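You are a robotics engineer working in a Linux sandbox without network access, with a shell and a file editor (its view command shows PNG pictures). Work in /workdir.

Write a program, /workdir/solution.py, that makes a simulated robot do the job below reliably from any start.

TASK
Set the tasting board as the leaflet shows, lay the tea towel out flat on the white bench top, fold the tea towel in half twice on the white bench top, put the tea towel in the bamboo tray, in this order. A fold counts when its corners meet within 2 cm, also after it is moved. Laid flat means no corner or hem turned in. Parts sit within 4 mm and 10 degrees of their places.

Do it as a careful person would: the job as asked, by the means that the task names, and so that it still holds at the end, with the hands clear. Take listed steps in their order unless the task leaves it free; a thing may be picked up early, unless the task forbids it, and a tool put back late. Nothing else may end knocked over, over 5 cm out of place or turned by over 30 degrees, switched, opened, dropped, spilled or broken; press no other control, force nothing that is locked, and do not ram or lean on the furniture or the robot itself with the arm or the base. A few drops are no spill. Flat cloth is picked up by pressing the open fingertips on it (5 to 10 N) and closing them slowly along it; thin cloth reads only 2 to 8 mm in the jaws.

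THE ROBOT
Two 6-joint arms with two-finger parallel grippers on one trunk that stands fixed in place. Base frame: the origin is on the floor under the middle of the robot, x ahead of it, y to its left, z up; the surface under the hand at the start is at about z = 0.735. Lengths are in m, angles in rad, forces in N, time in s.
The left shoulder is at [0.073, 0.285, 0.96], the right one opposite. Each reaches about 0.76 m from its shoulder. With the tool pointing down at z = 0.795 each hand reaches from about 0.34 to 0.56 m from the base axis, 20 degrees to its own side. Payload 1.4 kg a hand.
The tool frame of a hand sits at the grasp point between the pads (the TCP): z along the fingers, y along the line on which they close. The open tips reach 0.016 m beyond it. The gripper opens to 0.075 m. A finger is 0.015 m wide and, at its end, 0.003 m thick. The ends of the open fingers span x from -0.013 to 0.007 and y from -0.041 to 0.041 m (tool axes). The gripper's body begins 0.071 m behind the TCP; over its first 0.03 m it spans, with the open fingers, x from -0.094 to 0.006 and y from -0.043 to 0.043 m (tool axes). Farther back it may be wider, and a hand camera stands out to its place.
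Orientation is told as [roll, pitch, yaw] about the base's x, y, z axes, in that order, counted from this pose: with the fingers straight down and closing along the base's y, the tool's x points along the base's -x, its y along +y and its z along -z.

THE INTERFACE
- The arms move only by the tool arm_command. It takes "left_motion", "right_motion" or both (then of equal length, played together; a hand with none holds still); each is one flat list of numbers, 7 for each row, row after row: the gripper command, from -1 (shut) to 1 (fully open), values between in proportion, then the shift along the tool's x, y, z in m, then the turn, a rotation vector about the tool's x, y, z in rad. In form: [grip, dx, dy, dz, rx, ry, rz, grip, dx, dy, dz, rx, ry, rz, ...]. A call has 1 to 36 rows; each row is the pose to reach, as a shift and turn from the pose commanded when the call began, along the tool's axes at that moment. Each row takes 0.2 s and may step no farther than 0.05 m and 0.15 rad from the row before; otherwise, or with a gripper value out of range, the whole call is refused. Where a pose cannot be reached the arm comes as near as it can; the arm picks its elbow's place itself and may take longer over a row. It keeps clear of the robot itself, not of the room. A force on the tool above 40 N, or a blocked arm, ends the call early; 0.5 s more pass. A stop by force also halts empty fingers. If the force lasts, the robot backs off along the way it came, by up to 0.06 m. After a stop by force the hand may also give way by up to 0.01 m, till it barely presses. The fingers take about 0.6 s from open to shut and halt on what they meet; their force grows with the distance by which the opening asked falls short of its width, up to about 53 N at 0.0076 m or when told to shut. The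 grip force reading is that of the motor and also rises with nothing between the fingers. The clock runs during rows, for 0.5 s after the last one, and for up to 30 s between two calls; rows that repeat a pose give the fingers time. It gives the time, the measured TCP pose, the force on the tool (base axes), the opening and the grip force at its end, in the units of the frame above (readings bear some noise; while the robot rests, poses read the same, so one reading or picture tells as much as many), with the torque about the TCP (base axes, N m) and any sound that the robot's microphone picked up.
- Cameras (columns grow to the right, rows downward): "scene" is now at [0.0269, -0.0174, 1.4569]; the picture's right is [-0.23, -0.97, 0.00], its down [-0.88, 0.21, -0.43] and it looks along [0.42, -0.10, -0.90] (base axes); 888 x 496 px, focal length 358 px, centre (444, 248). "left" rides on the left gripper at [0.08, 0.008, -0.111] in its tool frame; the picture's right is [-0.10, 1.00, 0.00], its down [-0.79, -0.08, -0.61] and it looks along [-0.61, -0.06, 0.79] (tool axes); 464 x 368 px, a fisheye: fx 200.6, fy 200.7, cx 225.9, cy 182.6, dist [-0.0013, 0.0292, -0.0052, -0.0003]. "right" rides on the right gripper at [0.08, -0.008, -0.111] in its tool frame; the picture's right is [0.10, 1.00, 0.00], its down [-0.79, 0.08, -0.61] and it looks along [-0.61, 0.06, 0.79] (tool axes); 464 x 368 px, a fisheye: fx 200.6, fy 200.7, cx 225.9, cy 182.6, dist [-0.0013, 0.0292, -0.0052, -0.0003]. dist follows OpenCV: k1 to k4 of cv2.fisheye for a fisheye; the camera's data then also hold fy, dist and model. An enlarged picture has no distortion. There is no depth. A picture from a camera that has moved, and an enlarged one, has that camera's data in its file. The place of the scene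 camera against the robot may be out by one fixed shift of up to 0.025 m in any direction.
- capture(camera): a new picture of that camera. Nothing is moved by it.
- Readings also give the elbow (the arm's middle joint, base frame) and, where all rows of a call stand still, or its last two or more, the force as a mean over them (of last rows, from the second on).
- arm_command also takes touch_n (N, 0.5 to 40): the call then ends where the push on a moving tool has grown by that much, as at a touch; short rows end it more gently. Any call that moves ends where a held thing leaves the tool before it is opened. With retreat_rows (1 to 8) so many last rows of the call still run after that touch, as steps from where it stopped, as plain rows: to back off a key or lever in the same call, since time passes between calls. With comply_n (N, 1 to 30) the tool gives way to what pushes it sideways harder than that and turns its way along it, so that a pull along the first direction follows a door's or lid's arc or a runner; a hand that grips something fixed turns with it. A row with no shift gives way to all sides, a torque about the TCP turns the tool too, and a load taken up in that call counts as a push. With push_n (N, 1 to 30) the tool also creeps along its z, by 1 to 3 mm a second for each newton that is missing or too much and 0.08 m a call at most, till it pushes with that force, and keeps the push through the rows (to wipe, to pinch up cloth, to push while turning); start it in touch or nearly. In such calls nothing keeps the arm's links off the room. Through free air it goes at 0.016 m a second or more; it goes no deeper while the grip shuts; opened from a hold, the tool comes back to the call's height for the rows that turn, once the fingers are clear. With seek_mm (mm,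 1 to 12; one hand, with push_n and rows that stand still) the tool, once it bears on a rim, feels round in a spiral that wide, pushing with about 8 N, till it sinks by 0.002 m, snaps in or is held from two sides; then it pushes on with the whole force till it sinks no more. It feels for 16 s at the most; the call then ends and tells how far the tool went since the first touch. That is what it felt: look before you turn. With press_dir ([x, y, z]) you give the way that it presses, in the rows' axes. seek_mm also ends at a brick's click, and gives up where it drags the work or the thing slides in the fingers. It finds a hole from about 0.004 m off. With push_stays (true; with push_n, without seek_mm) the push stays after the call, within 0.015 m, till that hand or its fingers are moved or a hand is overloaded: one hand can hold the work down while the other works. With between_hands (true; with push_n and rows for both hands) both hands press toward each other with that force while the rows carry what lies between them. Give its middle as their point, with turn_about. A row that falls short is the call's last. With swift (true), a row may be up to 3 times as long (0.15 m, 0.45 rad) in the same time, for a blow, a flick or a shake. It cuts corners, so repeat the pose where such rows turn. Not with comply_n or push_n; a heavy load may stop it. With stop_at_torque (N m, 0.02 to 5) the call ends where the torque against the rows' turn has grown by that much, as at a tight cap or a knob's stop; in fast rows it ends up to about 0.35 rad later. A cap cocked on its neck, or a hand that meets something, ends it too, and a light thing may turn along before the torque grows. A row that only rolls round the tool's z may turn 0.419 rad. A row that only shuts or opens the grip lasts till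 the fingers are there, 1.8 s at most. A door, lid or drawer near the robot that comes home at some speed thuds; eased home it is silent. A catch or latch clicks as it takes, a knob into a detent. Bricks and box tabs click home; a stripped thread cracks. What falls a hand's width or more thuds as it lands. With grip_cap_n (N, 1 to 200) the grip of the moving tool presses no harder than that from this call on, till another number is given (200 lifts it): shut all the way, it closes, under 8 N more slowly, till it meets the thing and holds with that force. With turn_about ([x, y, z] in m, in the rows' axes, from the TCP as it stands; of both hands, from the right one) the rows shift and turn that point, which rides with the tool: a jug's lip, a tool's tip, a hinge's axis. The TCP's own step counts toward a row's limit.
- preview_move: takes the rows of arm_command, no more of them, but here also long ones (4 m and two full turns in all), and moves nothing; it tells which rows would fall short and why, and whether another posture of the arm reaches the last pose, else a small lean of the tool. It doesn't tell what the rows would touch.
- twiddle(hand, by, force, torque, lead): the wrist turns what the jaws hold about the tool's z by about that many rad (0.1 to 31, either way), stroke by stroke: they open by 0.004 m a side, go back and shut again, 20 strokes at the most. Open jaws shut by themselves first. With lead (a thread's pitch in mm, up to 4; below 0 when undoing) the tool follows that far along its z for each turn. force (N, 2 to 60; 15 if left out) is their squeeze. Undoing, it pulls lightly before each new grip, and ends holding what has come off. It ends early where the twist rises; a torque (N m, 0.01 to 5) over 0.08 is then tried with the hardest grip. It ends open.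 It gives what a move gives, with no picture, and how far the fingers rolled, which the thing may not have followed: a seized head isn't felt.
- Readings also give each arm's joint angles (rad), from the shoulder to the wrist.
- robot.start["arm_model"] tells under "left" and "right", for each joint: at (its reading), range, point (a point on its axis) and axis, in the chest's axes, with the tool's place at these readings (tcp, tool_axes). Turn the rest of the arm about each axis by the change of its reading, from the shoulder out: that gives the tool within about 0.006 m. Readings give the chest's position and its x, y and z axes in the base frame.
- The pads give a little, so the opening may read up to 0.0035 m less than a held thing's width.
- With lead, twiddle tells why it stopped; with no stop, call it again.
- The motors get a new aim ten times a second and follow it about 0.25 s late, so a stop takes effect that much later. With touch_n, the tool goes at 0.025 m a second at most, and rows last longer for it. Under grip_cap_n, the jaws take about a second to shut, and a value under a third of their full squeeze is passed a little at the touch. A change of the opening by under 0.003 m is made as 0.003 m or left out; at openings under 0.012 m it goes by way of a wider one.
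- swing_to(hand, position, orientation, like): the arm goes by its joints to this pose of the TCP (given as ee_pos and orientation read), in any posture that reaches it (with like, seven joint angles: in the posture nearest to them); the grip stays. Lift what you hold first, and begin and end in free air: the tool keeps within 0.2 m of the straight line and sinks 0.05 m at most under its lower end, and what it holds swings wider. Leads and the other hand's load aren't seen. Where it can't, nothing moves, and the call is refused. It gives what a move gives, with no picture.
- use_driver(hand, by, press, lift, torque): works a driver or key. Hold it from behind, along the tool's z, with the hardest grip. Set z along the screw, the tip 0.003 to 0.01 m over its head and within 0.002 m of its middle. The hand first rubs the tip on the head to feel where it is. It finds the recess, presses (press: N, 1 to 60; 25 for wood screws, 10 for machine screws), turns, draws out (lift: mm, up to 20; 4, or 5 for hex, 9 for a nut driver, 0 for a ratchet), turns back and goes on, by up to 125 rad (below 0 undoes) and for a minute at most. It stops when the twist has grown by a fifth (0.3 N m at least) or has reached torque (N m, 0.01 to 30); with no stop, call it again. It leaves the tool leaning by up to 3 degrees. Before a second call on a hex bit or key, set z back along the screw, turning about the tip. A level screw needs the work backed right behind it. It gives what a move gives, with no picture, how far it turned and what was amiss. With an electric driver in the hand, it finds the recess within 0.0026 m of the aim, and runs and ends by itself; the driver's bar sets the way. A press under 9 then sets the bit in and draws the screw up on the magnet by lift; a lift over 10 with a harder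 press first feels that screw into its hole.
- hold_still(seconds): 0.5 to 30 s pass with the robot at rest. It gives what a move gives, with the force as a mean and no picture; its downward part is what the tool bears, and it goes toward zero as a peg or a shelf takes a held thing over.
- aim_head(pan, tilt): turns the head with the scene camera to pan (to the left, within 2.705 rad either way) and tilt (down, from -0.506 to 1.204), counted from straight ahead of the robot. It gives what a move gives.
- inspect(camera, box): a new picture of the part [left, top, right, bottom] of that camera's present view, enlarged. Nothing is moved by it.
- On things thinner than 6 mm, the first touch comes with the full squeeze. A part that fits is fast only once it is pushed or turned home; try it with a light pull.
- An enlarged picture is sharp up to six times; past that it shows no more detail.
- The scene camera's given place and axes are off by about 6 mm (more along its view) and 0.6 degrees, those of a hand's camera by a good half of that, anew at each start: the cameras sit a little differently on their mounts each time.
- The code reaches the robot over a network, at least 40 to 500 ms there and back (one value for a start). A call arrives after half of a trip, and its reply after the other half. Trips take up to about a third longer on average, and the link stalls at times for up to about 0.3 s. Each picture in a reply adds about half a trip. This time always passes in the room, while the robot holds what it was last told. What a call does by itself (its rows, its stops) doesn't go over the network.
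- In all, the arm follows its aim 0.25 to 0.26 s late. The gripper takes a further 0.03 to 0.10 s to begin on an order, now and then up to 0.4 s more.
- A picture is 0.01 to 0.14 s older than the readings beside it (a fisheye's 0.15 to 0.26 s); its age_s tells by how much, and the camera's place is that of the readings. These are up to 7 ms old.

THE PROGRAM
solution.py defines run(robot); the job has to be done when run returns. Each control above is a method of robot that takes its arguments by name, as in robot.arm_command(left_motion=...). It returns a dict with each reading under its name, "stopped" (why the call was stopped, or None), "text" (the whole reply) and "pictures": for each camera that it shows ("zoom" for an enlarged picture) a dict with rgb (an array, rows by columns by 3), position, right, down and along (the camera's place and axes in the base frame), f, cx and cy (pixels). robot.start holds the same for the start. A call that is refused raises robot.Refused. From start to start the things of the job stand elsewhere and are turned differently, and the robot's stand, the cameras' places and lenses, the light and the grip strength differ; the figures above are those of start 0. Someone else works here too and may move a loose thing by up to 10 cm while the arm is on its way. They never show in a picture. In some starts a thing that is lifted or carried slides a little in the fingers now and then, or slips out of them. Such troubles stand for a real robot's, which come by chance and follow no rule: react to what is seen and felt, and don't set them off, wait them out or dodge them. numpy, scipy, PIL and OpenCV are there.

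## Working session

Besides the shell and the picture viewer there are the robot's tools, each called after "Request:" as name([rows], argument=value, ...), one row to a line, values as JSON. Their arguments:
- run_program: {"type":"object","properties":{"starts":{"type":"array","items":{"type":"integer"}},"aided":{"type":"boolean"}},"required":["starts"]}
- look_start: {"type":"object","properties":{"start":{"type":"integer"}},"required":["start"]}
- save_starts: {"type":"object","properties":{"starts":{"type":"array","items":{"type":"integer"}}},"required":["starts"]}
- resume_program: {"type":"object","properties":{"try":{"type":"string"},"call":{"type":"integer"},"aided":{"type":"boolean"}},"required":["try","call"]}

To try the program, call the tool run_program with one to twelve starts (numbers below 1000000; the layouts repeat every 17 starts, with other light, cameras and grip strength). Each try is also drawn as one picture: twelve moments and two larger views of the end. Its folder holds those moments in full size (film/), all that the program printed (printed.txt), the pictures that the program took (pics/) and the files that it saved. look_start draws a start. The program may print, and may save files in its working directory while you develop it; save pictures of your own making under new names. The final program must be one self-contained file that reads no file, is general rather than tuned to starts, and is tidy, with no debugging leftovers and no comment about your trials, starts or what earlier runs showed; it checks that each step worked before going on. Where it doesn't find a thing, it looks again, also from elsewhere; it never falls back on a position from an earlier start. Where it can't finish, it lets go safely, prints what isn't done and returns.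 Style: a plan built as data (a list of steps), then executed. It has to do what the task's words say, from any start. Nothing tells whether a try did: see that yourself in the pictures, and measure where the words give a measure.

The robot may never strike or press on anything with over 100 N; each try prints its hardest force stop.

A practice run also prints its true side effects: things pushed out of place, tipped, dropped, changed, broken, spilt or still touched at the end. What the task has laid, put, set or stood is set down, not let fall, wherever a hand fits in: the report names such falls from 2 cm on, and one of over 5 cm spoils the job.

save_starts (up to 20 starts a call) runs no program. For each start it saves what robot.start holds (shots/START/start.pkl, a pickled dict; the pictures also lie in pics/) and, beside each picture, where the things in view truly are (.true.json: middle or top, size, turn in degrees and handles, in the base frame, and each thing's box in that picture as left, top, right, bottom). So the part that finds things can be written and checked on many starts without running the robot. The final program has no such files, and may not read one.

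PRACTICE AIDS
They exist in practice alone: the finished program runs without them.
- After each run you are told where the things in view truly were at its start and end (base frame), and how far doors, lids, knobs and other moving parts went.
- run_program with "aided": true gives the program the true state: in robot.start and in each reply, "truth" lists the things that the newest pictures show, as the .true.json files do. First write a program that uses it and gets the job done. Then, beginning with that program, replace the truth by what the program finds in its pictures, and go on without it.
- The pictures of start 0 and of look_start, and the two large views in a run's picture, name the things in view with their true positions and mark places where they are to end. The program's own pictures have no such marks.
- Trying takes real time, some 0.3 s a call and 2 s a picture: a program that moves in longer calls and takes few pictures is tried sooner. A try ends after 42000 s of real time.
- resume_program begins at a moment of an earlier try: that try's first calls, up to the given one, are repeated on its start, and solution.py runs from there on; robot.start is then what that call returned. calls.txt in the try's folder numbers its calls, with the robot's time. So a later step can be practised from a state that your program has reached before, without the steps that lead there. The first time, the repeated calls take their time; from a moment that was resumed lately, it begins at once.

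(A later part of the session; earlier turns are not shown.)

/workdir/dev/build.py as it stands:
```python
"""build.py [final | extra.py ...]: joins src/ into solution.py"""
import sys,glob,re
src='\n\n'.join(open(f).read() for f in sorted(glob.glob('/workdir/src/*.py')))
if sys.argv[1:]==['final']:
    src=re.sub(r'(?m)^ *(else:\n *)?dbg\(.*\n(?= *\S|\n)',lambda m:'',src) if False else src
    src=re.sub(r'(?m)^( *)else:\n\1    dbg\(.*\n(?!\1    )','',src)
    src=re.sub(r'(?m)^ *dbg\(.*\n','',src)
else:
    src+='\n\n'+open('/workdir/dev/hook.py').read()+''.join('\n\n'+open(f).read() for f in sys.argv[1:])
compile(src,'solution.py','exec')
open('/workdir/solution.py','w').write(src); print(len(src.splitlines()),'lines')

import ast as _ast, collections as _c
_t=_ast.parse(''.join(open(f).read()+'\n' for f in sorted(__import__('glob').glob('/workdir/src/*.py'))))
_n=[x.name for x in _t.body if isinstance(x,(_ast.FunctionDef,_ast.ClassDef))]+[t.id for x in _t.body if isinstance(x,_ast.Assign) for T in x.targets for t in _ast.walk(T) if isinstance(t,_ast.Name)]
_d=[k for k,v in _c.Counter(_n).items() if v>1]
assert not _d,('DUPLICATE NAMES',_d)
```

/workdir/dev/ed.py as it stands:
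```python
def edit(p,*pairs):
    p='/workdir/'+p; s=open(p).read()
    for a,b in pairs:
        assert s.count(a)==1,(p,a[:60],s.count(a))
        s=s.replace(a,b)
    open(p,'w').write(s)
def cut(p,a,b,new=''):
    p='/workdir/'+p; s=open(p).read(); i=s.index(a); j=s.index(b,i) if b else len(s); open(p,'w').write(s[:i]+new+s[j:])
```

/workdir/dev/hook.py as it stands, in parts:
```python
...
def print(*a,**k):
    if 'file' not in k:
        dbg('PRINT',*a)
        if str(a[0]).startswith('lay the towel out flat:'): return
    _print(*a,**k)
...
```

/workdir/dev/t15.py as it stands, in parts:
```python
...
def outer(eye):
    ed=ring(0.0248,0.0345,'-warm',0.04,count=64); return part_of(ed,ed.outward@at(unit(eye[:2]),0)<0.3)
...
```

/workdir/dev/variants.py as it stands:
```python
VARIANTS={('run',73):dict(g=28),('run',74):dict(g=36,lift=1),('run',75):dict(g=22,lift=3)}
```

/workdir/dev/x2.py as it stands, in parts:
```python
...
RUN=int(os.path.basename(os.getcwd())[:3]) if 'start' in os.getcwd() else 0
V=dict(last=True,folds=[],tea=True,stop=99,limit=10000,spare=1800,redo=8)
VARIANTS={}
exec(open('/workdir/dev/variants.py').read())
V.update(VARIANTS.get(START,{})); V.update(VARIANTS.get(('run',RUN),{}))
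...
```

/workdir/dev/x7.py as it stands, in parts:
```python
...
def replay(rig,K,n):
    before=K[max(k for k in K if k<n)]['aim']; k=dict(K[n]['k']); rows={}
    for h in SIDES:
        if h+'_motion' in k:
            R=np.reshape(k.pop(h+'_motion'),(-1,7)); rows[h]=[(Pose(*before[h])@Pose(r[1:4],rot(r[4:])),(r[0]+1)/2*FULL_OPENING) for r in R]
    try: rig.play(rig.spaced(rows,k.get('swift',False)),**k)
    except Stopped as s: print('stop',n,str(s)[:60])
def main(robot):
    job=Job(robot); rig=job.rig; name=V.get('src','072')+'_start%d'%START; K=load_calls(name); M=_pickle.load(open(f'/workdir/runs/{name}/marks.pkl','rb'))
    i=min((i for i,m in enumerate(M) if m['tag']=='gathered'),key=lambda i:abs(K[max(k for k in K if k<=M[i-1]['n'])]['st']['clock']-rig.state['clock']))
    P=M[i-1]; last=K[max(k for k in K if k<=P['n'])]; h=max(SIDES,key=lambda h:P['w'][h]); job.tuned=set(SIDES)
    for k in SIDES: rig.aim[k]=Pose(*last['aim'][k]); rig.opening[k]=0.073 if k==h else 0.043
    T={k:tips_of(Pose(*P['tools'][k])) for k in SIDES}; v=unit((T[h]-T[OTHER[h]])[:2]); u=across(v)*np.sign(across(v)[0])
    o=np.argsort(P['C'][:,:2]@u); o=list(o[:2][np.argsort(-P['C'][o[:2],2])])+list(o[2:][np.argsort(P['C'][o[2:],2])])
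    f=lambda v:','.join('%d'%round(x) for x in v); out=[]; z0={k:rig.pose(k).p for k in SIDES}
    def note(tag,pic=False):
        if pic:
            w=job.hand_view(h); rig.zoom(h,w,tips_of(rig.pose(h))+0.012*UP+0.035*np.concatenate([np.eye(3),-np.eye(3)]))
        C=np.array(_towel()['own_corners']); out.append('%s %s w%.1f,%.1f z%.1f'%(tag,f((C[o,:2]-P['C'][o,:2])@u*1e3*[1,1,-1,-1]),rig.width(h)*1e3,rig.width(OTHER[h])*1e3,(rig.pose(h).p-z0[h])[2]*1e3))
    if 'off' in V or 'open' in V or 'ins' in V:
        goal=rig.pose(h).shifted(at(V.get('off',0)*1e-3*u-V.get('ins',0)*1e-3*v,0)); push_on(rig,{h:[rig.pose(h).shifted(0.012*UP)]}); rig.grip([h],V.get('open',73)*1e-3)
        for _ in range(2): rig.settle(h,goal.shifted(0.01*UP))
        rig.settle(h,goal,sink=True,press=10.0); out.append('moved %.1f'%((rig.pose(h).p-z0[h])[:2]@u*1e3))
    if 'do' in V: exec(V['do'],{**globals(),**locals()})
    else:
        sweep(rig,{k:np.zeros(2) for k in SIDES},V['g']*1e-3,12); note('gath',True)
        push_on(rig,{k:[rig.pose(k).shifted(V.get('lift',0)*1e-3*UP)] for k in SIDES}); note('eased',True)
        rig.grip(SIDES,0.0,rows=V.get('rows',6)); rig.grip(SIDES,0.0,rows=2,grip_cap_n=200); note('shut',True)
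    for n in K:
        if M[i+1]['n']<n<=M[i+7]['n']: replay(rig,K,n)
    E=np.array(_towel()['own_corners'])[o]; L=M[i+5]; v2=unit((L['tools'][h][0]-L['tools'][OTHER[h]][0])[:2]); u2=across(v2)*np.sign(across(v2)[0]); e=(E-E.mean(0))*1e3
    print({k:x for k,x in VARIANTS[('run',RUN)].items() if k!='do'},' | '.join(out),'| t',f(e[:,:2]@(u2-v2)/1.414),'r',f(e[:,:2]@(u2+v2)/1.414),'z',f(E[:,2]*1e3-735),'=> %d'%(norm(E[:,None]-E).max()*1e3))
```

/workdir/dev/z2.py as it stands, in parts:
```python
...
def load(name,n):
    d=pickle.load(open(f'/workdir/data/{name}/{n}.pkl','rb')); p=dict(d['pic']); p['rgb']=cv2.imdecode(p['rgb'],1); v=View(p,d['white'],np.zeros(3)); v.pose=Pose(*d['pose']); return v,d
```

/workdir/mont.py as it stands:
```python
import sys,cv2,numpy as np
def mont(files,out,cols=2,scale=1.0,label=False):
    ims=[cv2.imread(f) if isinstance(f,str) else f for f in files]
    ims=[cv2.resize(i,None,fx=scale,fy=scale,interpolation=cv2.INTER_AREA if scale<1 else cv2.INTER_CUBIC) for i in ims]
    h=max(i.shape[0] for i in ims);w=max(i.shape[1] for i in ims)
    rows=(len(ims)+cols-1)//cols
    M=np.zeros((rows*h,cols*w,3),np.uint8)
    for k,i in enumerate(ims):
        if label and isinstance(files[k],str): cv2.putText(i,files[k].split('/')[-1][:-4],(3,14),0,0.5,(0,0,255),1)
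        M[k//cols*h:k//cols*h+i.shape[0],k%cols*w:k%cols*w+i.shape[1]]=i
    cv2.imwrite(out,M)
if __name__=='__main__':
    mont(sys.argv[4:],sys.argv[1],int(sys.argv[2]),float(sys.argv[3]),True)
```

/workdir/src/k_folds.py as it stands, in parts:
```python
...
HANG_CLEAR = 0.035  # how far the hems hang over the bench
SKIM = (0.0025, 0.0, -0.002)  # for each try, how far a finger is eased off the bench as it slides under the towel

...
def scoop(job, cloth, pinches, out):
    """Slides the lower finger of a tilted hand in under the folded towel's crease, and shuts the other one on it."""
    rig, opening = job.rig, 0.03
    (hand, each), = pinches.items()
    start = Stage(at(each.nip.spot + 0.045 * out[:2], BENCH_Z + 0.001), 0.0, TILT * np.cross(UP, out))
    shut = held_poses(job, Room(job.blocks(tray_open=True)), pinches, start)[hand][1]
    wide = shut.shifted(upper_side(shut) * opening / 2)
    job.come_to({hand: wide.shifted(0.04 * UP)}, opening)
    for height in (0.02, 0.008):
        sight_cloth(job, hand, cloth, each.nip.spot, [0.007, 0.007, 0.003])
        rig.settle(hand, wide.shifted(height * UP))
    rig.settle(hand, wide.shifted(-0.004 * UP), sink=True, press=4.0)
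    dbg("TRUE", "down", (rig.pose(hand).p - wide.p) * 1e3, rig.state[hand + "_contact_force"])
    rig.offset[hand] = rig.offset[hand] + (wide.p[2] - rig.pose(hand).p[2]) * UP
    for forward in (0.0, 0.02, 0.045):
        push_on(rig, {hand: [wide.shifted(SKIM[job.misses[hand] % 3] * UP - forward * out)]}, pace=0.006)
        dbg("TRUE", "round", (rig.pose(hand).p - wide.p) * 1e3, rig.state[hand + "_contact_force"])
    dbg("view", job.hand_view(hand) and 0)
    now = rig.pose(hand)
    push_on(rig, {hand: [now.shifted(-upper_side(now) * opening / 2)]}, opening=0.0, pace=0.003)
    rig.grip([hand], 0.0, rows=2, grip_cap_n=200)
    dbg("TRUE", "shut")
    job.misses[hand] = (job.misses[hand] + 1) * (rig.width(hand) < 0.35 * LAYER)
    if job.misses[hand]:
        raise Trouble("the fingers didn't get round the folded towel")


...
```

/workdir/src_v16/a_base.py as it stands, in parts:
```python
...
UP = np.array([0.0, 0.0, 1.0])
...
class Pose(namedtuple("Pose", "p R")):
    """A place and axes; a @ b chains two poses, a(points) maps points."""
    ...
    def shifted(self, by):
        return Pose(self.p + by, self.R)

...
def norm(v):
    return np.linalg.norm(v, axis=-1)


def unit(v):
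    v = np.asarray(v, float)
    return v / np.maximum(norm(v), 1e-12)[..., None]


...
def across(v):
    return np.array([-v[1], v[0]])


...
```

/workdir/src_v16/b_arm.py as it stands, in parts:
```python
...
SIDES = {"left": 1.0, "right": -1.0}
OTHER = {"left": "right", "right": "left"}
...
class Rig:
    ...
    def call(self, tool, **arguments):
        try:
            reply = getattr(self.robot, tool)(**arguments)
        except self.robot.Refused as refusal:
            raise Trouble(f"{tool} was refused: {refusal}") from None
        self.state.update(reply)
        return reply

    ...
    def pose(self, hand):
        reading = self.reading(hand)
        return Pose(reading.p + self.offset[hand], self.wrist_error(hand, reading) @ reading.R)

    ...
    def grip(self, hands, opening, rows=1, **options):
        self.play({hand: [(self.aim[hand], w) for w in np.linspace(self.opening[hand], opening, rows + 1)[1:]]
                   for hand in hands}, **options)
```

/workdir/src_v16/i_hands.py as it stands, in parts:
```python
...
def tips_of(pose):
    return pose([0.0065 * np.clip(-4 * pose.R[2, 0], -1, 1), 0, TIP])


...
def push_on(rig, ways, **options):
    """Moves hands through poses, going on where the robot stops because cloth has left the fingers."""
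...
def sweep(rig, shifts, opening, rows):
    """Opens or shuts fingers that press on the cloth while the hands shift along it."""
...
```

```bash
cd /workdir; grep -h "^SECOND_FOLD" src_v*/k_folds.py; cd dev; cat y2.py; python3 y2.py 072 | cut -c1-220
```

```text
SECOND_FOLD = Fold(2, (0.039, 0.067), (0.018, 0.018), 0.012, 10.0, 0.002, 0.035, 0.007)
SECOND_FOLD = Fold(2, (0.039, 0.067), (0.018, 0.018), 0.012, 10.0, 0.002, 0.035, 0.007)
SECOND_FOLD = Fold(2, (0.039, 0.067), (0.018, 0.018), 0.012, 10.0, 0.002, 0.035, 0.007)
SECOND_FOLD = Fold(2, (0.039, 0.067), ((0.35, 3.6), (1.9, 3.6)), 0.018, 0.012, 10.0, 0.007)
SECOND_FOLD = Fold(2, (0.039, 0.067), ((0.35, 3.6), (1.9, 3.6)), 0.018, 0.012, 10.0, 0.007)
SECOND_FOLD = Fold(2, (0.039, 0.067), ((0.35, 3.1), (1.9, 3.1)), 0.018, 0.012, 10.0, 0.007)
SECOND_FOLD = Fold(2, (0.043, 0.073), ((0.35, 3.1), (1.9, 3.1)), (0.018, 0.014, 0.01), 0.018, 10.0, 0.007)
SECOND_FOLD = Fold(2, (0.039, 0.067), (0.018, 0.018), 0.012, 10.0, 0.002, 0.035, 0.007)
from lib import *
f=lambda v:','.join('%3d'%round(x) for x in v)
for d in sorted(glob.glob('/workdir/runs/'+sys.argv[1]+'*')):
    try: M=pickle.load(open(d+'/marks.pkl','rb'))
    except Exception: continue
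    for i,m in enumerate(M):
        if m['tag']!='gathered' or len(M)<i+9 or M[i+2]['tag']!='lifted' or M[i+8]['tag']!='look': continue
        P=M[i-1]; h=max(SIDES,key=lambda h:P['w'][h]); T={k:tips_of(Pose(*P['tools'][k])) for k in SIDES}; v=unit((T[h]-T[OTHER[h]])[:2]); u=across(v)*np.sign(across(v)[0])
        o=np.argsort(P['C'][:,:2]@u); o=list(o[:2][np.argsort(-P['C'][o[:2],2])])+list(o[2:][np.argsort(P['C'][o[2:],2])])
        U=lambda m:(m['C'][o,:2]-P['C'][o,:2])@u*1e3*[1,1,-1,-1]
        Z=lambda m:m['C'][o,2]*1e3-735
        E=M[i+8]['C'][o]; L=M[i+5]; v2=unit((L['tools'][h][0]-L['tools'][OTHER[h]][0])[:2]); u2=across(v2)*np.sign(across(v2)[0]); e=(E-E.mean(0))*1e3
        print(d[-3:],'%4d'%m['n'],h[0],'z',f(Z(P)),'| gath',f(U(m)),'z',f(Z(m)),'| shut',f(U(M[i+1])),'| end t',f(e[:,:2]@(u2-v2)/1.414),'r',f(e[:,:2]@(u2+v2)/1.414),'%d'%(norm(E[:,None]-E).max()*1e3))
262  699 l z   4,  1,  3,  6 | gath  28, 29, 23, 26 z   4,  1,  4,  5 | shut  33, 35, 28, 36 | end t  -2, 12, -2, -7 r  -4, -1,  6, -1 19
262 1189 l z   4,  1,  2,  4 | gath  27, 30, 33, 34 z   2,  1,  3,  5 | shut  29, 32, 36, 37 | end t  -7,  6,  1,  0 r  -3, -1,  4,  1 12
264 1214 l z   1,  1,  3,  5 | gath  35, 34, 27, 28 z   1,  1,  3,  6 | shut  39, 35, 31, 34 | end t  -4,  7,  4, -7 r   0,  1,  4, -5 16
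264 1959 r z   2,  1,  1, 10 | gath  30, 31, 33, 34 z   2,  1,  1, 10 | shut  31, 31, 30, 32 | end t  -8, -2,  4,  5 r   3,  1, -1, -3 20
264 2874 r z   1,  1,  1,  8 | gath  29, 28, 32, 31 z   2,  1,  1,  7 | shut  32, 31, 30, 30 | end t  -1,  4,  0, -3 r  -3,  0, -1,  3 12
265  897 r z   3,  1,  1,  1 | gath  32, 31, 33, 34 z   3,  1,  1,  2 | shut  37, 36, 36, 39 | end t -10, 19, -3, -6 r  -4,  0,  3,  1 29
266 1055 r z   9,  6,  6,  7 | gath  34, 33, 38, 34 z   9,  6,  7,  7 | shut  44, 42, 53, 42 | end t -35, 21, -1, 15 r -12, -9,  3, 18 59
266 1734 r z   3,  2,  1,  5 | gath  36, 34, 18, 22 z   4,  2,  1,  5 | shut  37, 35, 17, 21 | end t  -8,  0,  5,  3 r  -4,  2,  1,  1 14
266 2807 l z   8,  1,  1,  1 | gath  26, 26, 34, 33 z   8,  1,  1,  1 | shut  33, 32, 48, 34 | end t   0,  6,-16,  9 r  -2,  2,  1,  0 27
267 1128 l z   2,  1,  1,  5 | gath  29, 29, 33, 32 z   2,  1,  1,  4 | shut  38, 38, 26, 27 | end t -11, -6, 20, -3 r  -3,  4,  0,  0 31
267 2113 l z  10,  1,  2,  3 | gath  30, 30, 30, 32 z  10,  1,  2,  4 | shut  34, 34, 28, 32 | end t   2,  8, -3, -7 r  -7, -1,  7,  0 16
269  868 r z   4,  1,  1,  4 | gath  32, 32, 33, 34 z   4,  1,  1,  3 | shut  38, 37, 35, 56 | end t  -1,  9,  6,-14 r  -3,  1,  5, -3 23
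270  635 r z   1,  1,  1,  4 | gath  30, 30, 28, 29 z   2,  1,  1,  3 | shut  35, 35, 33, 49 | end t  -1,  8, 11,-18 r  -2,  3,  4, -5 30
270 1098 r z   4,  2,  1,  2 | gath  26, 26, 26, 29 z   3,  1,  1,  2 | shut  31, 31, 32, 36 | end t -12,  2, 12, -2 r  -5, -5,  8,  3 27
270 2534 l z   2,  1,  1,  8 | gath  30, 31, 32, 32 z   3,  1,  1,  8 | shut  32, 33, 30, 30 | end t  -5,  7,  1, -3 r  -8,  1,  4,  3 15
271 1433 r z  11,  7,  8,  8 | gath  32, 32, 34, 32 z  10,  6,  8,  8 | shut  34, 35, 36, 33 | end t  -6, 13, -6, -1 r  -4, -1,  2,  3 23
272 2942 l z  11,  1,  1,  3 | gath  28, 28, 33, 34 z  11,  1,  1,  4 | shut  36, 30, 34, 35 | end t -19, 32,  1,-14 r  -2,  1,  5, -4 51
273 2496 l z   3,  1,  1,  5 | gath  34, 33, 27, 28 z   3,  1,  1,  5 | shut  41, 41, 31, 38 | end t   2,  4,  9,-14 r  -7,  5,  3, -1 24
```

```bash
cd /workdir/dev; cat > z9.py <<'E'
from lib import *
f=lambda v:','.join('%3d'%round(x) for x in v)
for d in sorted(sum((glob.glob('/workdir/runs/'+a+'*') for a in sys.argv[1:]),[])):
    try: M=pickle.load(open(d+'/marks.pkl','rb'))
    except Exception: continue
    for i,m in enumerate(M):
        if m['tag']!='gathered' or len(M)<i+9 or M[i+2]['tag']!='lifted' or M[i+8]['tag']!='look': continue
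        P=M[i-1]; h=max(SIDES,key=lambda h:P['w'][h]); T={k:tips_of(Pose(*P['tools'][k])) for k in SIDES}; v=unit((T[h]-T[OTHER[h]])[:2]); u=across(v)*np.sign(across(v)[0])
        o=np.argsort(P['C'][:,:2]@u); o=list(o[:2][np.argsort(-P['C'][o[:2],2])])+list(o[2:][np.argsort(P['C'][o[2:],2])])
        def L(m):
            T={k:tips_of(Pose(*m['tools'][k])) for k in SIDES}; v=unit(T[h]-T[OTHER[h]]); c=m['C'][o]-T[h]; return norm(c-np.outer(c@v,v))*1e3
        print(d[-3:],'%4d'%m['n'],*['%s %s'%(M[i+k]['tag'][:2],f(L(M[i+k])-100)) +(' w%.1f'%(M[i+k]['w'][h]*1e3) if k in(1,3,5) else '')+' |' for k in(-1,1,2,3,5,7)],'%d'%(norm(M[i+7]['C'][:,None]-M[i+7]['C']).max()*1e3))
E
python3 z9.py 072
```

```text
262  699 pr  55, 54, 32, 33 | sh  21, 18,  5, -2 w3.8 | li  19, 17,  7,  0 | hu  17, 18,  6,  2 w3.8 | la  -3,  9,  3, -5 w3.8 | ou  43, 55, 50, 42 | 19
262 1189 pr  46, 47, 33, 36 | sh  17, 16, -2,  0 w4.6 | li  17, 17, -2,  0 | hu  14, 17, 17, 13 w4.6 | la   2, 12, 12,  9 w4.6 | ou  44, 54, 54, 51 | 12
264 1214 pr  47, 41, 42, 36 | sh  11, 10,  8, -1 w3.9 | li  13, 11,  6, -4 | hu  13, 17, 13, -2 w3.9 | la   2,  9,  9, -6 w3.9 | ou  43, 52, 51, 37 | 16
264 1959 pr  44, 39, 45, 43 | sh  12,  7, 16, 12 w4.2 | li  16, 12, 13,  7 | hu  16, 18, 14, 14 w4.2 | la  15, 17, 19, 19 w4.5 | ou  56, 59, 62, 61 | 20
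264 2874 pr  44, 41, 37, 39 | sh  12, 10,  7,  9 w4.5 | li  14, 12,  6,  7 | hu  16, 18, 16, 13 w4.5 | la  16, 21, 18, 17 w4.5 | ou  56, 61, 58, 57 | 12
265  897 pr  44, 47, 40, 43 | sh  10, 14,  2,  2 w3.9 | li  14, 18,  0,  0 | hu  10, 27,  9,  5 w3.9 | la  -7, 16,  2, -2 w3.9 | ou  35, 58, 44, 41 | 29
266 1055 pr  40, 38, 42, 44 | sh  -2, -2,-14,  0 w4.2 | li  -4, -2,-19, -3 | hu -30, 11, -6, 15 w4.2 | la -40, -2, -5, 17 w4.2 | ou -42,  1, -8, 15 | 60
266 1734 pr  41, 45,  4, 27 | sh   7, 12,-14,  4 w4.8 | li   8, 15,-16,  4 | hu   7, 14, 17, 11 w4.8 | la   5, 15, 17, 16 w4.8 | ou  48, 58, 61, 59 | 14
266 2807 pr  46, 44, 38, 39 | sh  11,  9, -6,  8 w4.2 | li  11, 11, -5,  9 | hu  14, 18, -1, 17 w4.2 | la   5, 12, -5, 11 w4.2 | ou  49, 56, 39, 56 | 27
267 1128 pr  60, 61, 26, 26 | sh  22, 23,  0, -1 w4.4 | li  22, 23,  9,  4 | hu  14, 17, 31, 14 w4.4 | la  -5,  2, 16,  2 w4.4 | ou   1,  7, 24,  6 | 31
267 2113 pr  62, 59, 29, 25 | sh  26, 23,  3, -5 w4.6 | li  24, 22,  3, -5 | hu  14, 16, 13,  4 w4.6 | la  -5,  3,  2, -7 w4.6 | ou  41, 50, 48, 40 | 16
269  868 pr  53, 48, 36, 35 | sh  16, 13,  0,-23 w3.9 | li  17, 13, -1,-25 | hu  18, 19, 16, -3 w3.9 | la   1, 11,  8,-12 w3.9 | ou  12, 21, 22,  0 | 24
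270  635 pr  52, 48, 34, 29 | sh  19, 15, -1,-22 w4.2 | li  20, 17,  0,-20 | hu  16, 19, 19, -1 w4.2 | la   3, 11, 13,-10 w4.2 | ou  12, 21, 23, -2 | 29
270 1098 pr  53, 51, 33, 34 | sh  22, 20,  1, -2 w3.5 | li  20, 18,  1, -2 | hu  17, 19, 30, 14 w3.5 | la   1,  9, 26, 11 w3.5 | ou  45, 55, 71, 56 | 27
270 2534 pr  47, 53, 35, 36 | sh  16, 21,  4,  5 w3.8 | li  16, 22,  6,  6 | hu   9, 13, 11,  8 w3.8 | la  -8,  6,  3,  1 w3.5 | ou  37, 52, 50, 47 | 15
271 1433 pr  53, 54, 31, 32 | sh  19, 20, -5, -2 w5.0 | li  21, 22, -5, -2 | hu  18, 26, 14, 20 w5.0 | la   0, 14,  6, 10 w5.0 | ou   6, 22,  9, 14 | 23
272 2942 pr  48, 48, 36, 36 | sh  14, 20, -1, -2 w3.8 | li  15, 23,  2,  0 | hu   2, 32, 13,  8 w3.8 | la -10, 28, 12,  6 w3.8 | ou   4, 45, 23, 10 | 51
273 2496 pr  46, 49, 40, 39 | sh  12, 14,  2, -6 w3.7 | li  14, 17,  2, -6 | hu  11, 20, 18,  1 w3.7 | la   9, 18, 20,  0 w3.7 | ou  53, 63, 65, 45 | 24
```

```bash
cd /workdir/dev; python3 - <<'E'
from ed import *
edit('dev/x7.py',("before=K[max(k for k in K if k<n)]['aim']","before=K[n]['aim']"),("last=K[max(k for k in K if k<=P['n'])]","last=K[min(k for k in K if k>P['n'])]"),
("""note('gath',True)
        push_on(rig,{k:[rig.pose(k).shifted(V.get('lift',0)*1e-3*UP)] for k in SIDES}); note('eased',True)
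        rig.grip(SIDES,0.0,rows=V.get('rows',6)); rig.grip(SIDES,0.0,rows=2,grip_cap_n=200); note('shut',True)""","""note('gath')
        push_on(rig,{k:[rig.pose(k).shifted((k==h)*V.get('lift',0)*1e-3*UP)] for k in SIDES}); note('eased',True)
        rig.grip(SIDES,0.0,rows=V.get('rows',1)); rig.grip(SIDES,0.0,rows=2,grip_cap_n=200); note('shut',True)"""),
("        if M[i+1]['n']<n<=M[i+7]['n']: replay(rig,K,n)\n","        if M[i+1]['n']<n<=M[i+5]['n']:\n            if n==M[i+4]['n']+1: rig.call('hold_still',seconds=1.0)\n            replay(rig,K,n)\n"))
open('variants.py','w').write("VARIANTS={('run',74):dict(g=20,lift=6)}\n")
E
python3 build.py x7.py
```

```text
3151 lines
Traceback (most recent call last):
  File "/workdir/dev/build.py", line 17, in <module>
    assert not _d,('DUPLICATE NAMES',_d)
           ^^^^^^
AssertionError: ('DUPLICATE NAMES', ['SKIM'])
```

Request:
resume_program(try="072_start270", call=641, aided=true)

```text
start 270: the program ran to its end; ended at 859 s after 15 calls; force stops 0; side effects: tasting towel is still touched; picture: runs/074_start270/film.png
truly, at the start (base frame, m): tasting board middle [0.502, -0.309, 0.743], turned -81.0 degrees; clay teapot middle [0.351, -0.274, 0.759], turned -94.0 degrees; teapot lid middle [0.484, -0.516, 0.748], turned 110.0 degrees; tasting cup middle [0.357, -0.09, 0.752], turned 56.0 degrees; tasting cup middle [0.262, -0.293, 0.752], turned -41.0 degrees; tasting cup middle [0.343, -0.388, 0.752], turned -80.0 degrees; tea towel middle [0.411, 0.036, 0.751], its own corners [[0.429, 0.148, 0.737], [0.376, 0.063, 0.736], [0.457, -0.059, 0.736], [0.489, 0.076, 0.742]], 25% lying open; white bench top top [0.57, -0.01, 0.735], turned -90.0 degrees; bamboo tray top [0.41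, 0.325, 0.739], turned -90.0 degrees; bamboo tray middle [0.41, 0.325, 0.746], turned -90.0 degrees; leaflet middle [0.754, -0.287, 0.868], turned -89.0 degrees
truly, at the end (base frame, m): tasting board middle [0.502, -0.309, 0.743], turned -81.0 degrees; teapot lid middle [0.537, -0.302, 0.799], turned 130.0 degrees; tasting cup middle [0.452, -0.249, 0.762], turned -32.0 degrees; tea towel middle [0.455, -0.005, 0.741], its own corners [[0.513, -0.082, 0.742], [0.532, -0.062, 0.739], [0.527, -0.065, 0.738], [0.521, -0.066, 0.736]], 27% lying open; white bench top top [0.57, -0.01, 0.735], turned -90.0 degrees; bamboo tray middle [0.41, 0.325, 0.746], turned -90.0 degrees; leaflet middle [0.754, -0.287, 0.868], turned -89.0 degrees
{'g': 20, 'lift': 6} gath 29,29,27,29 w18.9,19.2 z0.0 | eased 27,26,28,29 w18.9,18.9 z4.7 | shut 34,31,32,42 w3.8,4.8 z6.3 | t 1,5,11,-17 r -3,1,3,0 z 1,3,4,7 => 27
real 70 clock 858.9 calls 15
```

```bash
cd /workdir/dev; sed -i 's/^SKIM = (0.0025/EASED = (0.0025/; s/SKIM\[job.misses/EASED[job.misses/' ../src/k_folds.py; cat > zv.py <<'E'
import sys,glob,pickle,cv2,numpy as np
rows=[]
for r in sys.argv[1:]:
    ims=[]
    for p in sorted(glob.glob(f'/workdir/data/{r}_*/*.pkl'),key=lambda p:int(p.split('/')[-1][:-4])):
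        d=pickle.load(open(p,'rb'))
        if d['pic'].get('model')=='fisheye': continue
        im=cv2.resize(cv2.imdecode(d['pic']['rgb'],1)[...,::-1],(400,400)); im=(np.clip(im/255,0,1)**0.7*280).clip(0,255).astype(np.uint8); cv2.putText(im,f"{r} {d['n']}",(3,14),0,.55,(0,0,255),1); ims.append(im)
    rows+=ims
while len(rows)%4: rows.append(rows[0]*0)
cv2.imwrite('/workdir/pics/a.png',np.vstack([np.hstack(rows[i:i+4]) for i in range(0,len(rows),4)]))
E
python3 zv.py 073 074
```

```text
(no output)
```

View /workdir/pics/a.png

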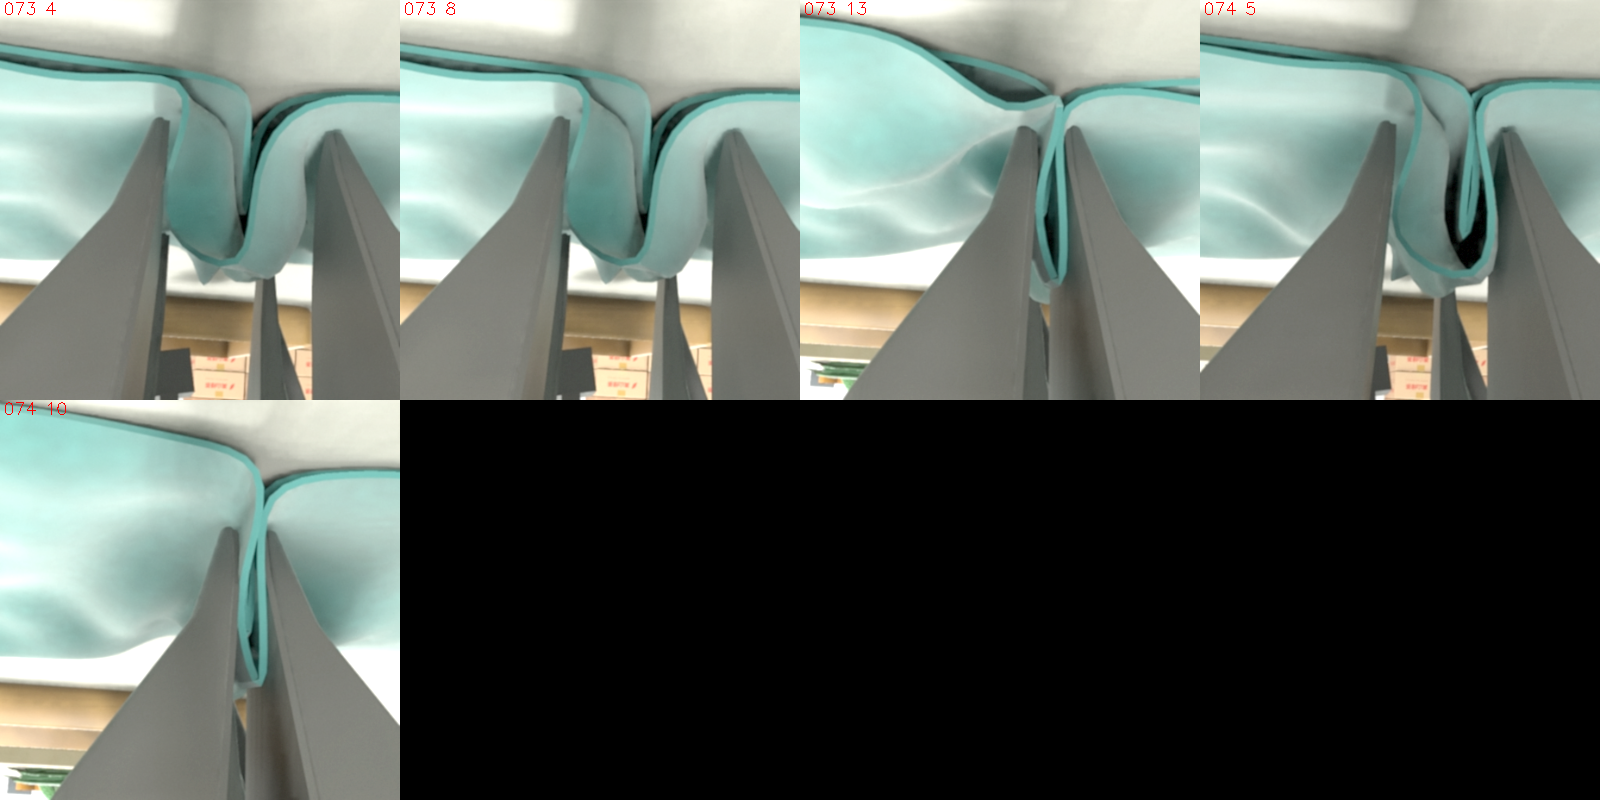

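```bash
cd /workdir/dev; python3 z9.py 064 066 067 069 070 | sed -E 's/\| li[^|]*//; s/\| ou[^|]*//'; grep -h gath ../runs/073*/printed.txt | cut -c1-150; echo "VARIANTS={('run',75):dict(g=20,lift=5,off=-3),('run',76):dict(g=16,lift=4,open=66)}" > variants.py; python3 build.py x7.py
```

```text
240  760 pr  32, 50, 40, 47 | sh  -1, 14,  6, 11 w3.9 | hu   0, 14, 17, 15 w3.9 | la -22,  3,  6,  7 w3.9 | 30
241  731 pr  47, 42, 46, 44 | sh  15, 12, 12,-11 w3.5 | hu  17, 20, 19,  2 w3.5 | la   9, 14, 16, -5 w3.5 | 20
241 2005 pr  42, 47, 42, 47 | sh   7, 14, 11, 14 w3.8 | hu   8, 14, 17, 17 w3.8 | la  -4,  9, 13, 11 w3.8 | 20
241 3115 pr  46, 43, 46, 50 | sh  10,  4, 14, 17 w4.5 | hu  17, 21, 16, 15 w4.3 | la   8,  8, 13,  9 w4.5 | 22
242 1122 pr  47, 30, 38, 26 | sh  11,  1, -2,-17 w4.3 | hu  -1,  1, 15,-21 w4.3 | la -10, -4,  8,-25 w4.3 | 33
243 1260 pr  33, 49, 42, 49 | sh   1, 16,  9, 13 w3.6 | hu   1, 13, 22, 18 w3.6 | la  -6, 12, 23, 20 w3.2 | 32
243 2328 pr  55, 46, 38, 35 | sh  18, 15,  8,  4 w4.3 | hu  15, 18, 19, 15 w4.3 | la  10, 19, 18, 14 w4.3 | 17
244  577 pr  43, 43, 47, 46 | sh  13, 14, 16, 15 w6.1 | hu  14, 20, 19, 10 w6.1 | la  -6, 15, 20, 14 w4.6 | 29
244 1236 pr  50, 37, 52, 32 | sh  14, 11,  9, -8 w3.6 | hu  14, 16, 15, -8 w3.6 | la  14, 21, 15, -8 w3.4 | 38
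244 1811 pr  47, 45, 47, 36 | sh  14, 13, 15,  5 w4.5 | hu  13, 17, 19, 11 w4.5 | la   9, 20, 18, 10 w4.5 | 26
244 2765 pr  48, 40, 41, 36 | sh  12, 10,  9,  4 w3.7 | hu   6, 13, 15,  6 w3.7 | la   5, 12, 13,  9 w3.7 | 12
245 1076 pr  61, 60, 25, 30 | sh  27, 26,-10, -1 w4.2 | hu  19, 17,  7, 16 w4.2 | la  -5,  2, -4,  3 w4.5 | 11
245 2834 pr  61, 61, 12, 26 | sh  31, 32,-21, -8 w3.5 | hu  25, 18, 12, 13 w3.5 | la -16, -2, -4, -4 w3.5 | 33
247  619 pr  63, 48, 33, 45 | sh  19, 21, -8, 10 w4.0 | hu  11, 19, -4, 33 w4.0 | la  -7,  4,-16, 22 w3.8 | 49
248  525 pr  35, 45, 47, 52 | sh   1,  8, 17, 19 w4.0 | hu   4, 11, 18, 13 w4.0 | la  -7, 13, 13, 11 w4.0 | 43
248  994 pr  37, 34, 48, 41 | sh   1, -1, 15,-17 w4.8 | hu   7, 13, 19,  8 w4.8 | la   4, 10, 16,  0 w4.8 | 21
248 1780 pr  43, 42, 49, 39 | sh   1,  7, 18,  8 w4.2 | hu   9, 26, 18,  1 w4.2 | la  -2, 20, 17,  1 w4.0 | 29
249 1512 pr  44, 41, 49, 36 | sh   9,  6, 13,  1 w4.6 | hu  18, 20, 16, 12 w4.6 | la  16, 22, 21, 12 w4.6 | 27
249 2225 pr  39, 44, 45, 50 | sh   0,  5,  4,  9 w4.3 | hu   7,  9,  8, 12 w4.3 | la   7, 14, 16, 16 w4.3 | 12
249 2749 pr  39, 42, 42, 47 | sh  11, 13,  8, 12 w4.6 | hu  14, 18, 16, 14 w4.5 | la   8, 22, 22, 17 w4.4 | 29
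249 3453 pr  28, 44, 46, 55 | sh   1, 21, 15, 19 w3.5 | hu   9, 34, 18, 15 w3.5 | la  15, 35, 22, 22 w3.5 | 22
250  497 pr  58, 54, 24, 25 | sh  28, 25,-12,-14 w3.8 | hu  19, 19, 17,  3 w3.8 | la  -7,  2, -1,-12 w3.5 | 20
252  489 pr  59, 56, 22, 27 | sh  34, 26,-16,-16 w4.2 | hu  34, 13, 14,-10 w4.1 | la  18, -6, -2,-23 w4.1 | 52
256  759 pr  48, 51, 35, 40 | sh  12, 19,  2,  5 w4.3 | hu  10, 21, 17, 17 w4.3 | la   1, 18, 15, 13 w4.3 | 17
250   59 pr  66, 62, 18, 20 | sh  28, 25, -6, -7 w3.8 | hu  16, 19, 11,  6 w3.8 | la  -8, -2, -6, -7 w3.8 | 7
250   52 pr  57, 53, 27, 27 | sh  28, 25, -7, -8 w4.3 | hu  18, 19, 14, 11 w4.3 | la  -8,  2, -1, -3 w4.3 | 13
{'g': 28} gath 25,25,22,23 w27.8,28.2 z0.0 | eased 25,25,22,23 w27.8,28.5 z-0.3 | shut 37,36,31,45 w4.8,4.5 z-0.3 | t 16,0,5,-21 r -46,12,28,6 z 1,1,1
3151 lines
```

Request:
resume_program(try="072_start270", call=641, aided=true)

```text
start 270: the program ran to its end; ended at 866 s after 20 calls; force stops 0; side effects: tasting towel is still touched; picture: runs/075_start270/film.png
truly, at the start (base frame, m): tasting board middle [0.502, -0.309, 0.743], turned -81.0 degrees; clay teapot middle [0.351, -0.274, 0.759], turned -94.0 degrees; teapot lid middle [0.484, -0.516, 0.748], turned 110.0 degrees; tasting cup middle [0.357, -0.09, 0.752], turned 56.0 degrees; tasting cup middle [0.262, -0.293, 0.752], turned -41.0 degrees; tasting cup middle [0.343, -0.388, 0.752], turned -80.0 degrees; tea towel middle [0.411, 0.036, 0.751], its own corners [[0.429, 0.148, 0.737], [0.376, 0.063, 0.736], [0.457, -0.059, 0.736], [0.489, 0.076, 0.742]], 25% lying open; white bench top top [0.57, -0.01, 0.735], turned -90.0 degrees; bamboo tray top [0.41, 0.325, 0.739], turned -90.0 degrees; bamboo tray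 middle [0.41, 0.325, 0.746], turned -90.0 degrees; leaflet middle [0.754, -0.287, 0.868], turned -89.0 degrees
truly, at the end (base frame, m): tasting board middle [0.502, -0.309, 0.743], turned -81.0 degrees; tasting cup middle [0.452, -0.249, 0.762], turned -31.0 degrees; tea towel middle [0.456, 0.003, 0.741], its own corners [[0.524, -0.066, 0.741], [0.541, -0.037, 0.736], [0.529, -0.06, 0.74], [0.523, -0.06, 0.738]], 26% lying open; white bench top top [0.57, -0.01, 0.735], turned -90.0 degrees; bamboo tray middle [0.41, 0.325, 0.746], turned -90.0 degrees; leaflet middle [0.754, -0.287, 0.868], turned -89.0 degrees
{'g': 20, 'lift': 5, 'off': -3} moved -2.9 | gath 29,30,28,29 w18.2,18.9 z0.0 | eased 22,23,26,26 w21.1,18.6 z4.8 | shut 29,27,26,26 w3.5,2.9 z4.8 | t -7,-4,22,-11 r -2,2,-2,2 z 3,6,1,6 => 33
real 112 clock 866.2 calls 20
```

Request:
resume_program(try="072_start270", call=641, aided=true)

```text
start 270: the program ran to its end; ended at 872 s after 20 calls; force stops 0; side effects: tasting towel is still touched; picture: runs/076_start270/film.png
truly, at the start (base frame, m): tasting board middle [0.502, -0.309, 0.743], turned -81.0 degrees; clay teapot middle [0.351, -0.274, 0.759], turned -94.0 degrees; teapot lid middle [0.484, -0.516, 0.748], turned 110.0 degrees; tasting cup middle [0.357, -0.09, 0.752], turned 56.0 degrees; tasting cup middle [0.262, -0.293, 0.752], turned -41.0 degrees; tasting cup middle [0.343, -0.388, 0.752], turned -80.0 degrees; tea towel middle [0.411, 0.036, 0.751], its own corners [[0.429, 0.148, 0.737], [0.376, 0.063, 0.736], [0.457, -0.059, 0.736], [0.489, 0.076, 0.742]], 25% lying open; white bench top top [0.57, -0.01, 0.735], turned -90.0 degrees; bamboo tray top [0.41, 0.325, 0.739], turned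 -90.0 degrees; bamboo tray middle [0.41, 0.325, 0.746], turned -90.0 degrees; leaflet middle [0.754, -0.287, 0.868], turned -89.0 degrees
truly, at the end (base frame, m): tasting board middle [0.502, -0.309, 0.743], turned -81.0 degrees; tasting cup middle [0.452, -0.249, 0.762], turned -32.0 degrees; tea towel middle [0.456, 0.003, 0.742], its own corners [[0.523, -0.066, 0.741], [0.542, -0.032, 0.736], [0.527, -0.06, 0.74], [0.523, -0.06, 0.738]], 26% lying open; white bench top top [0.57, -0.01, 0.735], turned -90.0 degrees; bamboo tray middle [0.41, 0.325, 0.746], turned -90.0 degrees; leaflet middle [0.754, -0.287, 0.868], turned -89.0 degrees
{'g': 16, 'lift': 4, 'open': 66} moved -1.3 | gath 31,31,24,25 w15.0,14.7 z-0.2 | eased 28,28,24,25 w14.7,14.7 z4.1 | shut 30,29,22,25 w3.5,2.9 z4.3 | t -8,-5,26,-13 r -1,2,-3,2 z 3,5,1,6 => 39
real 145 clock 871.9 calls 20
```

```bash
cd /workdir/dev; python3 zv.py 075 076
```

```text
(no output)
```

View /workdir/pics/a.png

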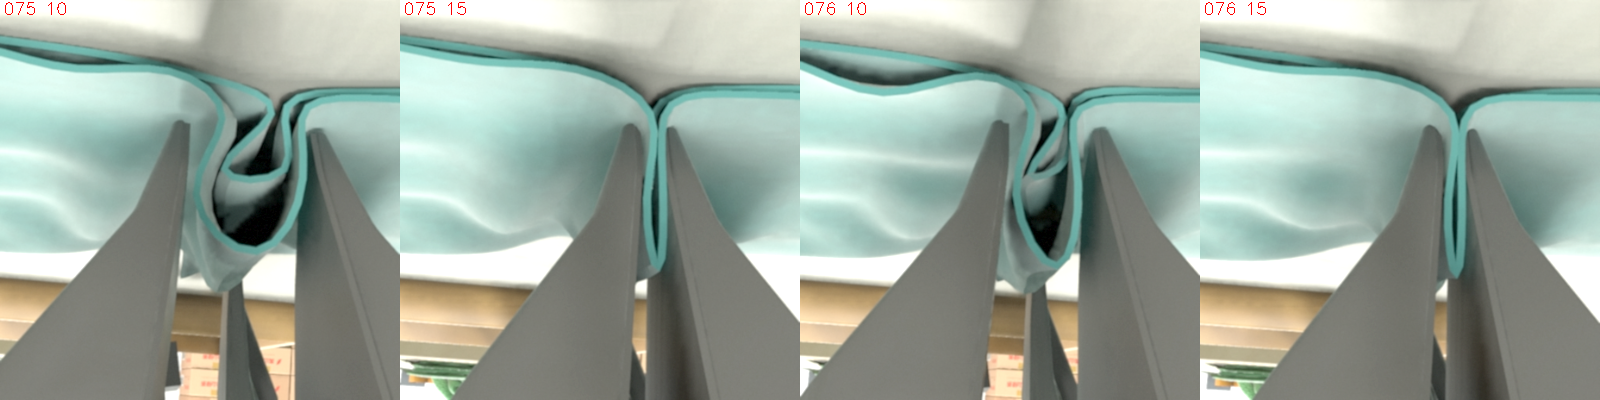

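```bash
cd /workdir/dev; python3 - <<'E'
from ed import *
edit('dev/x7.py',("sink=True,press=10.0)","sink=True,press=V.get('force',10.0))"),
("    if 'do' in V: exec(V['do'],{**globals(),**locals()})\n    else:","    if 'do' in V: exec(V['do'],{**globals(),**locals()})\n    if 1:"),
("    for n in K:\n","    if not V.get('lay'): return print(RUN,' | '.join(out))\n    for n in K:\n"),("note('shut',True)","note('shut')"))
open('variants.py','w').write('''Z2=np.zeros(2)
VARIANTS={('run',77):dict(g=20,lift=5,do="sweep(rig,{OTHER[h]:Z2},0.016,6); note('seq')"),
('run',78):dict(g=20,lift=5,off=0,force=20),('run',79):dict(g=20,lift=5,off=-3,force=20),
('run',80):dict(g=20,lift=5,off=-3,force=4)}
''')
E
python3 build.py x7.py
```

```text
3152 lines
```

Request:
resume_program(try="072_start270", call=641, aided=true)

```text
start 270: the program ran to its end; ended at 845 s after 8 calls; force stops 0; side effects: tasting towel is still touched; picture: runs/077_start270/film.png
truly, at the start (base frame, m): tasting board middle [0.502, -0.309, 0.743], turned -81.0 degrees; clay teapot middle [0.351, -0.274, 0.759], turned -94.0 degrees; teapot lid middle [0.484, -0.516, 0.748], turned 110.0 degrees; tasting cup middle [0.357, -0.09, 0.752], turned 56.0 degrees; tasting cup middle [0.262, -0.293, 0.752], turned -41.0 degrees; tasting cup middle [0.343, -0.388, 0.752], turned -80.0 degrees; tea towel middle [0.411, 0.036, 0.751], its own corners [[0.429, 0.148, 0.737], [0.376, 0.063, 0.736], [0.457, -0.059, 0.736], [0.489, 0.076, 0.742]], 25% lying open; white bench top top [0.57, -0.01, 0.735], turned -90.0 degrees; bamboo tray top [0.41, 0.325, 0.739], turned -90.0 degrees; bamboo tray middle [0.41, 0.325, 0.746], turned -90.0 degrees; leaflet middle [0.754,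 -0.287, 0.868], turned -89.0 degrees
truly, at the end (base frame, m): tasting board middle [0.502, -0.309, 0.743], turned -81.0 degrees; clay teapot middle [0.537, -0.305, 0.769], turned -81.0 degrees; tasting cup middle [0.471, -0.38, 0.762], turned -15.0 degrees; tasting cup middle [0.462, -0.313, 0.762], turned 169.0 degrees; tasting cup middle [0.452, -0.249, 0.762], turned -32.0 degrees; tea towel middle [0.403, -0.029, 0.739], its own corners [[0.505, -0.104, 0.737], [0.524, -0.089, 0.736], [0.302, -0.112, 0.736], [0.302, -0.114, 0.737]], 43% lying open; white bench top top [0.57, -0.01, 0.735], turned -90.0 degrees; bamboo tray top [0.41, 0.325, 0.739], turned -90.0 degrees; bamboo tray middle [0.41, 0.325, 0.746], turned -90.0 degrees; leaflet middle [0.754, -0.287, 0.868], turned -89.0 degrees
77 seq 0,1,0,-1 w70.7,15.0 z-0.1 | gath 30,30,27,29 w18.9,20.8 z-0.2 | eased 28,29,26,27 w18.9,18.2 z4.6 | shut 34,31,28,44 w3.8,2.9 z5.0
real 37 clock 844.8 calls 8
```

Request:
resume_program(try="072_start270", call=641, aided=true)

```text
start 270: the program ran to its end; ended at 854 s after 12 calls; force stops 0; side effects: tasting towel is still touched; picture: runs/078_start270/film.png
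truly, at the start (base frame, m): tasting board middle [0.502, -0.309, 0.743], turned -81.0 degrees; clay teapot middle [0.351, -0.274, 0.759], turned -94.0 degrees; teapot lid middle [0.484, -0.516, 0.748], turned 110.0 degrees; tasting cup middle [0.357, -0.09, 0.752], turned 56.0 degrees; tasting cup middle [0.262, -0.293, 0.752], turned -41.0 degrees; tasting cup middle [0.343, -0.388, 0.752], turned -80.0 degrees; tea towel middle [0.411, 0.036, 0.751], its own corners [[0.429, 0.148, 0.737], [0.376, 0.063, 0.736], [0.457, -0.059, 0.736], [0.489, 0.076, 0.742]], 25% lying open; white bench top top [0.57, -0.01, 0.735], turned -90.0 degrees; bamboo tray top [0.41, 0.325, 0.739], turned -90.0 degrees; bamboo tray middle [0.41, 0.325, 0.746], turned -90.0 degrees; leaflet middle [0.754, -0.287, 0.868], turned -89.0 degrees
truly, at the end (base frame, m): tasting board middle [0.502, -0.309, 0.743], turned -81.0 degrees; clay teapot middle [0.537, -0.305, 0.769], turned -81.0 degrees; tasting cup middle [0.471, -0.38, 0.762], turned -15.0 degrees; tasting cup middle [0.462, -0.313, 0.762], turned 169.0 degrees; tasting cup middle [0.452, -0.248, 0.762], turned -31.0 degrees; tea towel middle [0.4, -0.029, 0.74], its own corners [[0.5, -0.107, 0.737], [0.516, -0.093, 0.736], [0.298, -0.109, 0.736], [0.297, -0.111, 0.737]], 42% lying open; white bench top top [0.57, -0.01, 0.735], turned -90.0 degrees; bamboo tray top [0.41, 0.325, 0.739], turned -90.0 degrees; bamboo tray middle [0.41, 0.325, 0.746], turned -90.0 degrees; leaflet middle [0.754, -0.287, 0.868], turned -89.0 degrees
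78 moved -3.1 | gath 29,29,26,27 w19.8,19.2 z-2.5 | eased 25,26,28,30 w19.5,18.9 z4.3 | shut 29,27,37,50 w3.8,4.8 z4.9
real 54 clock 853.9 calls 12
```

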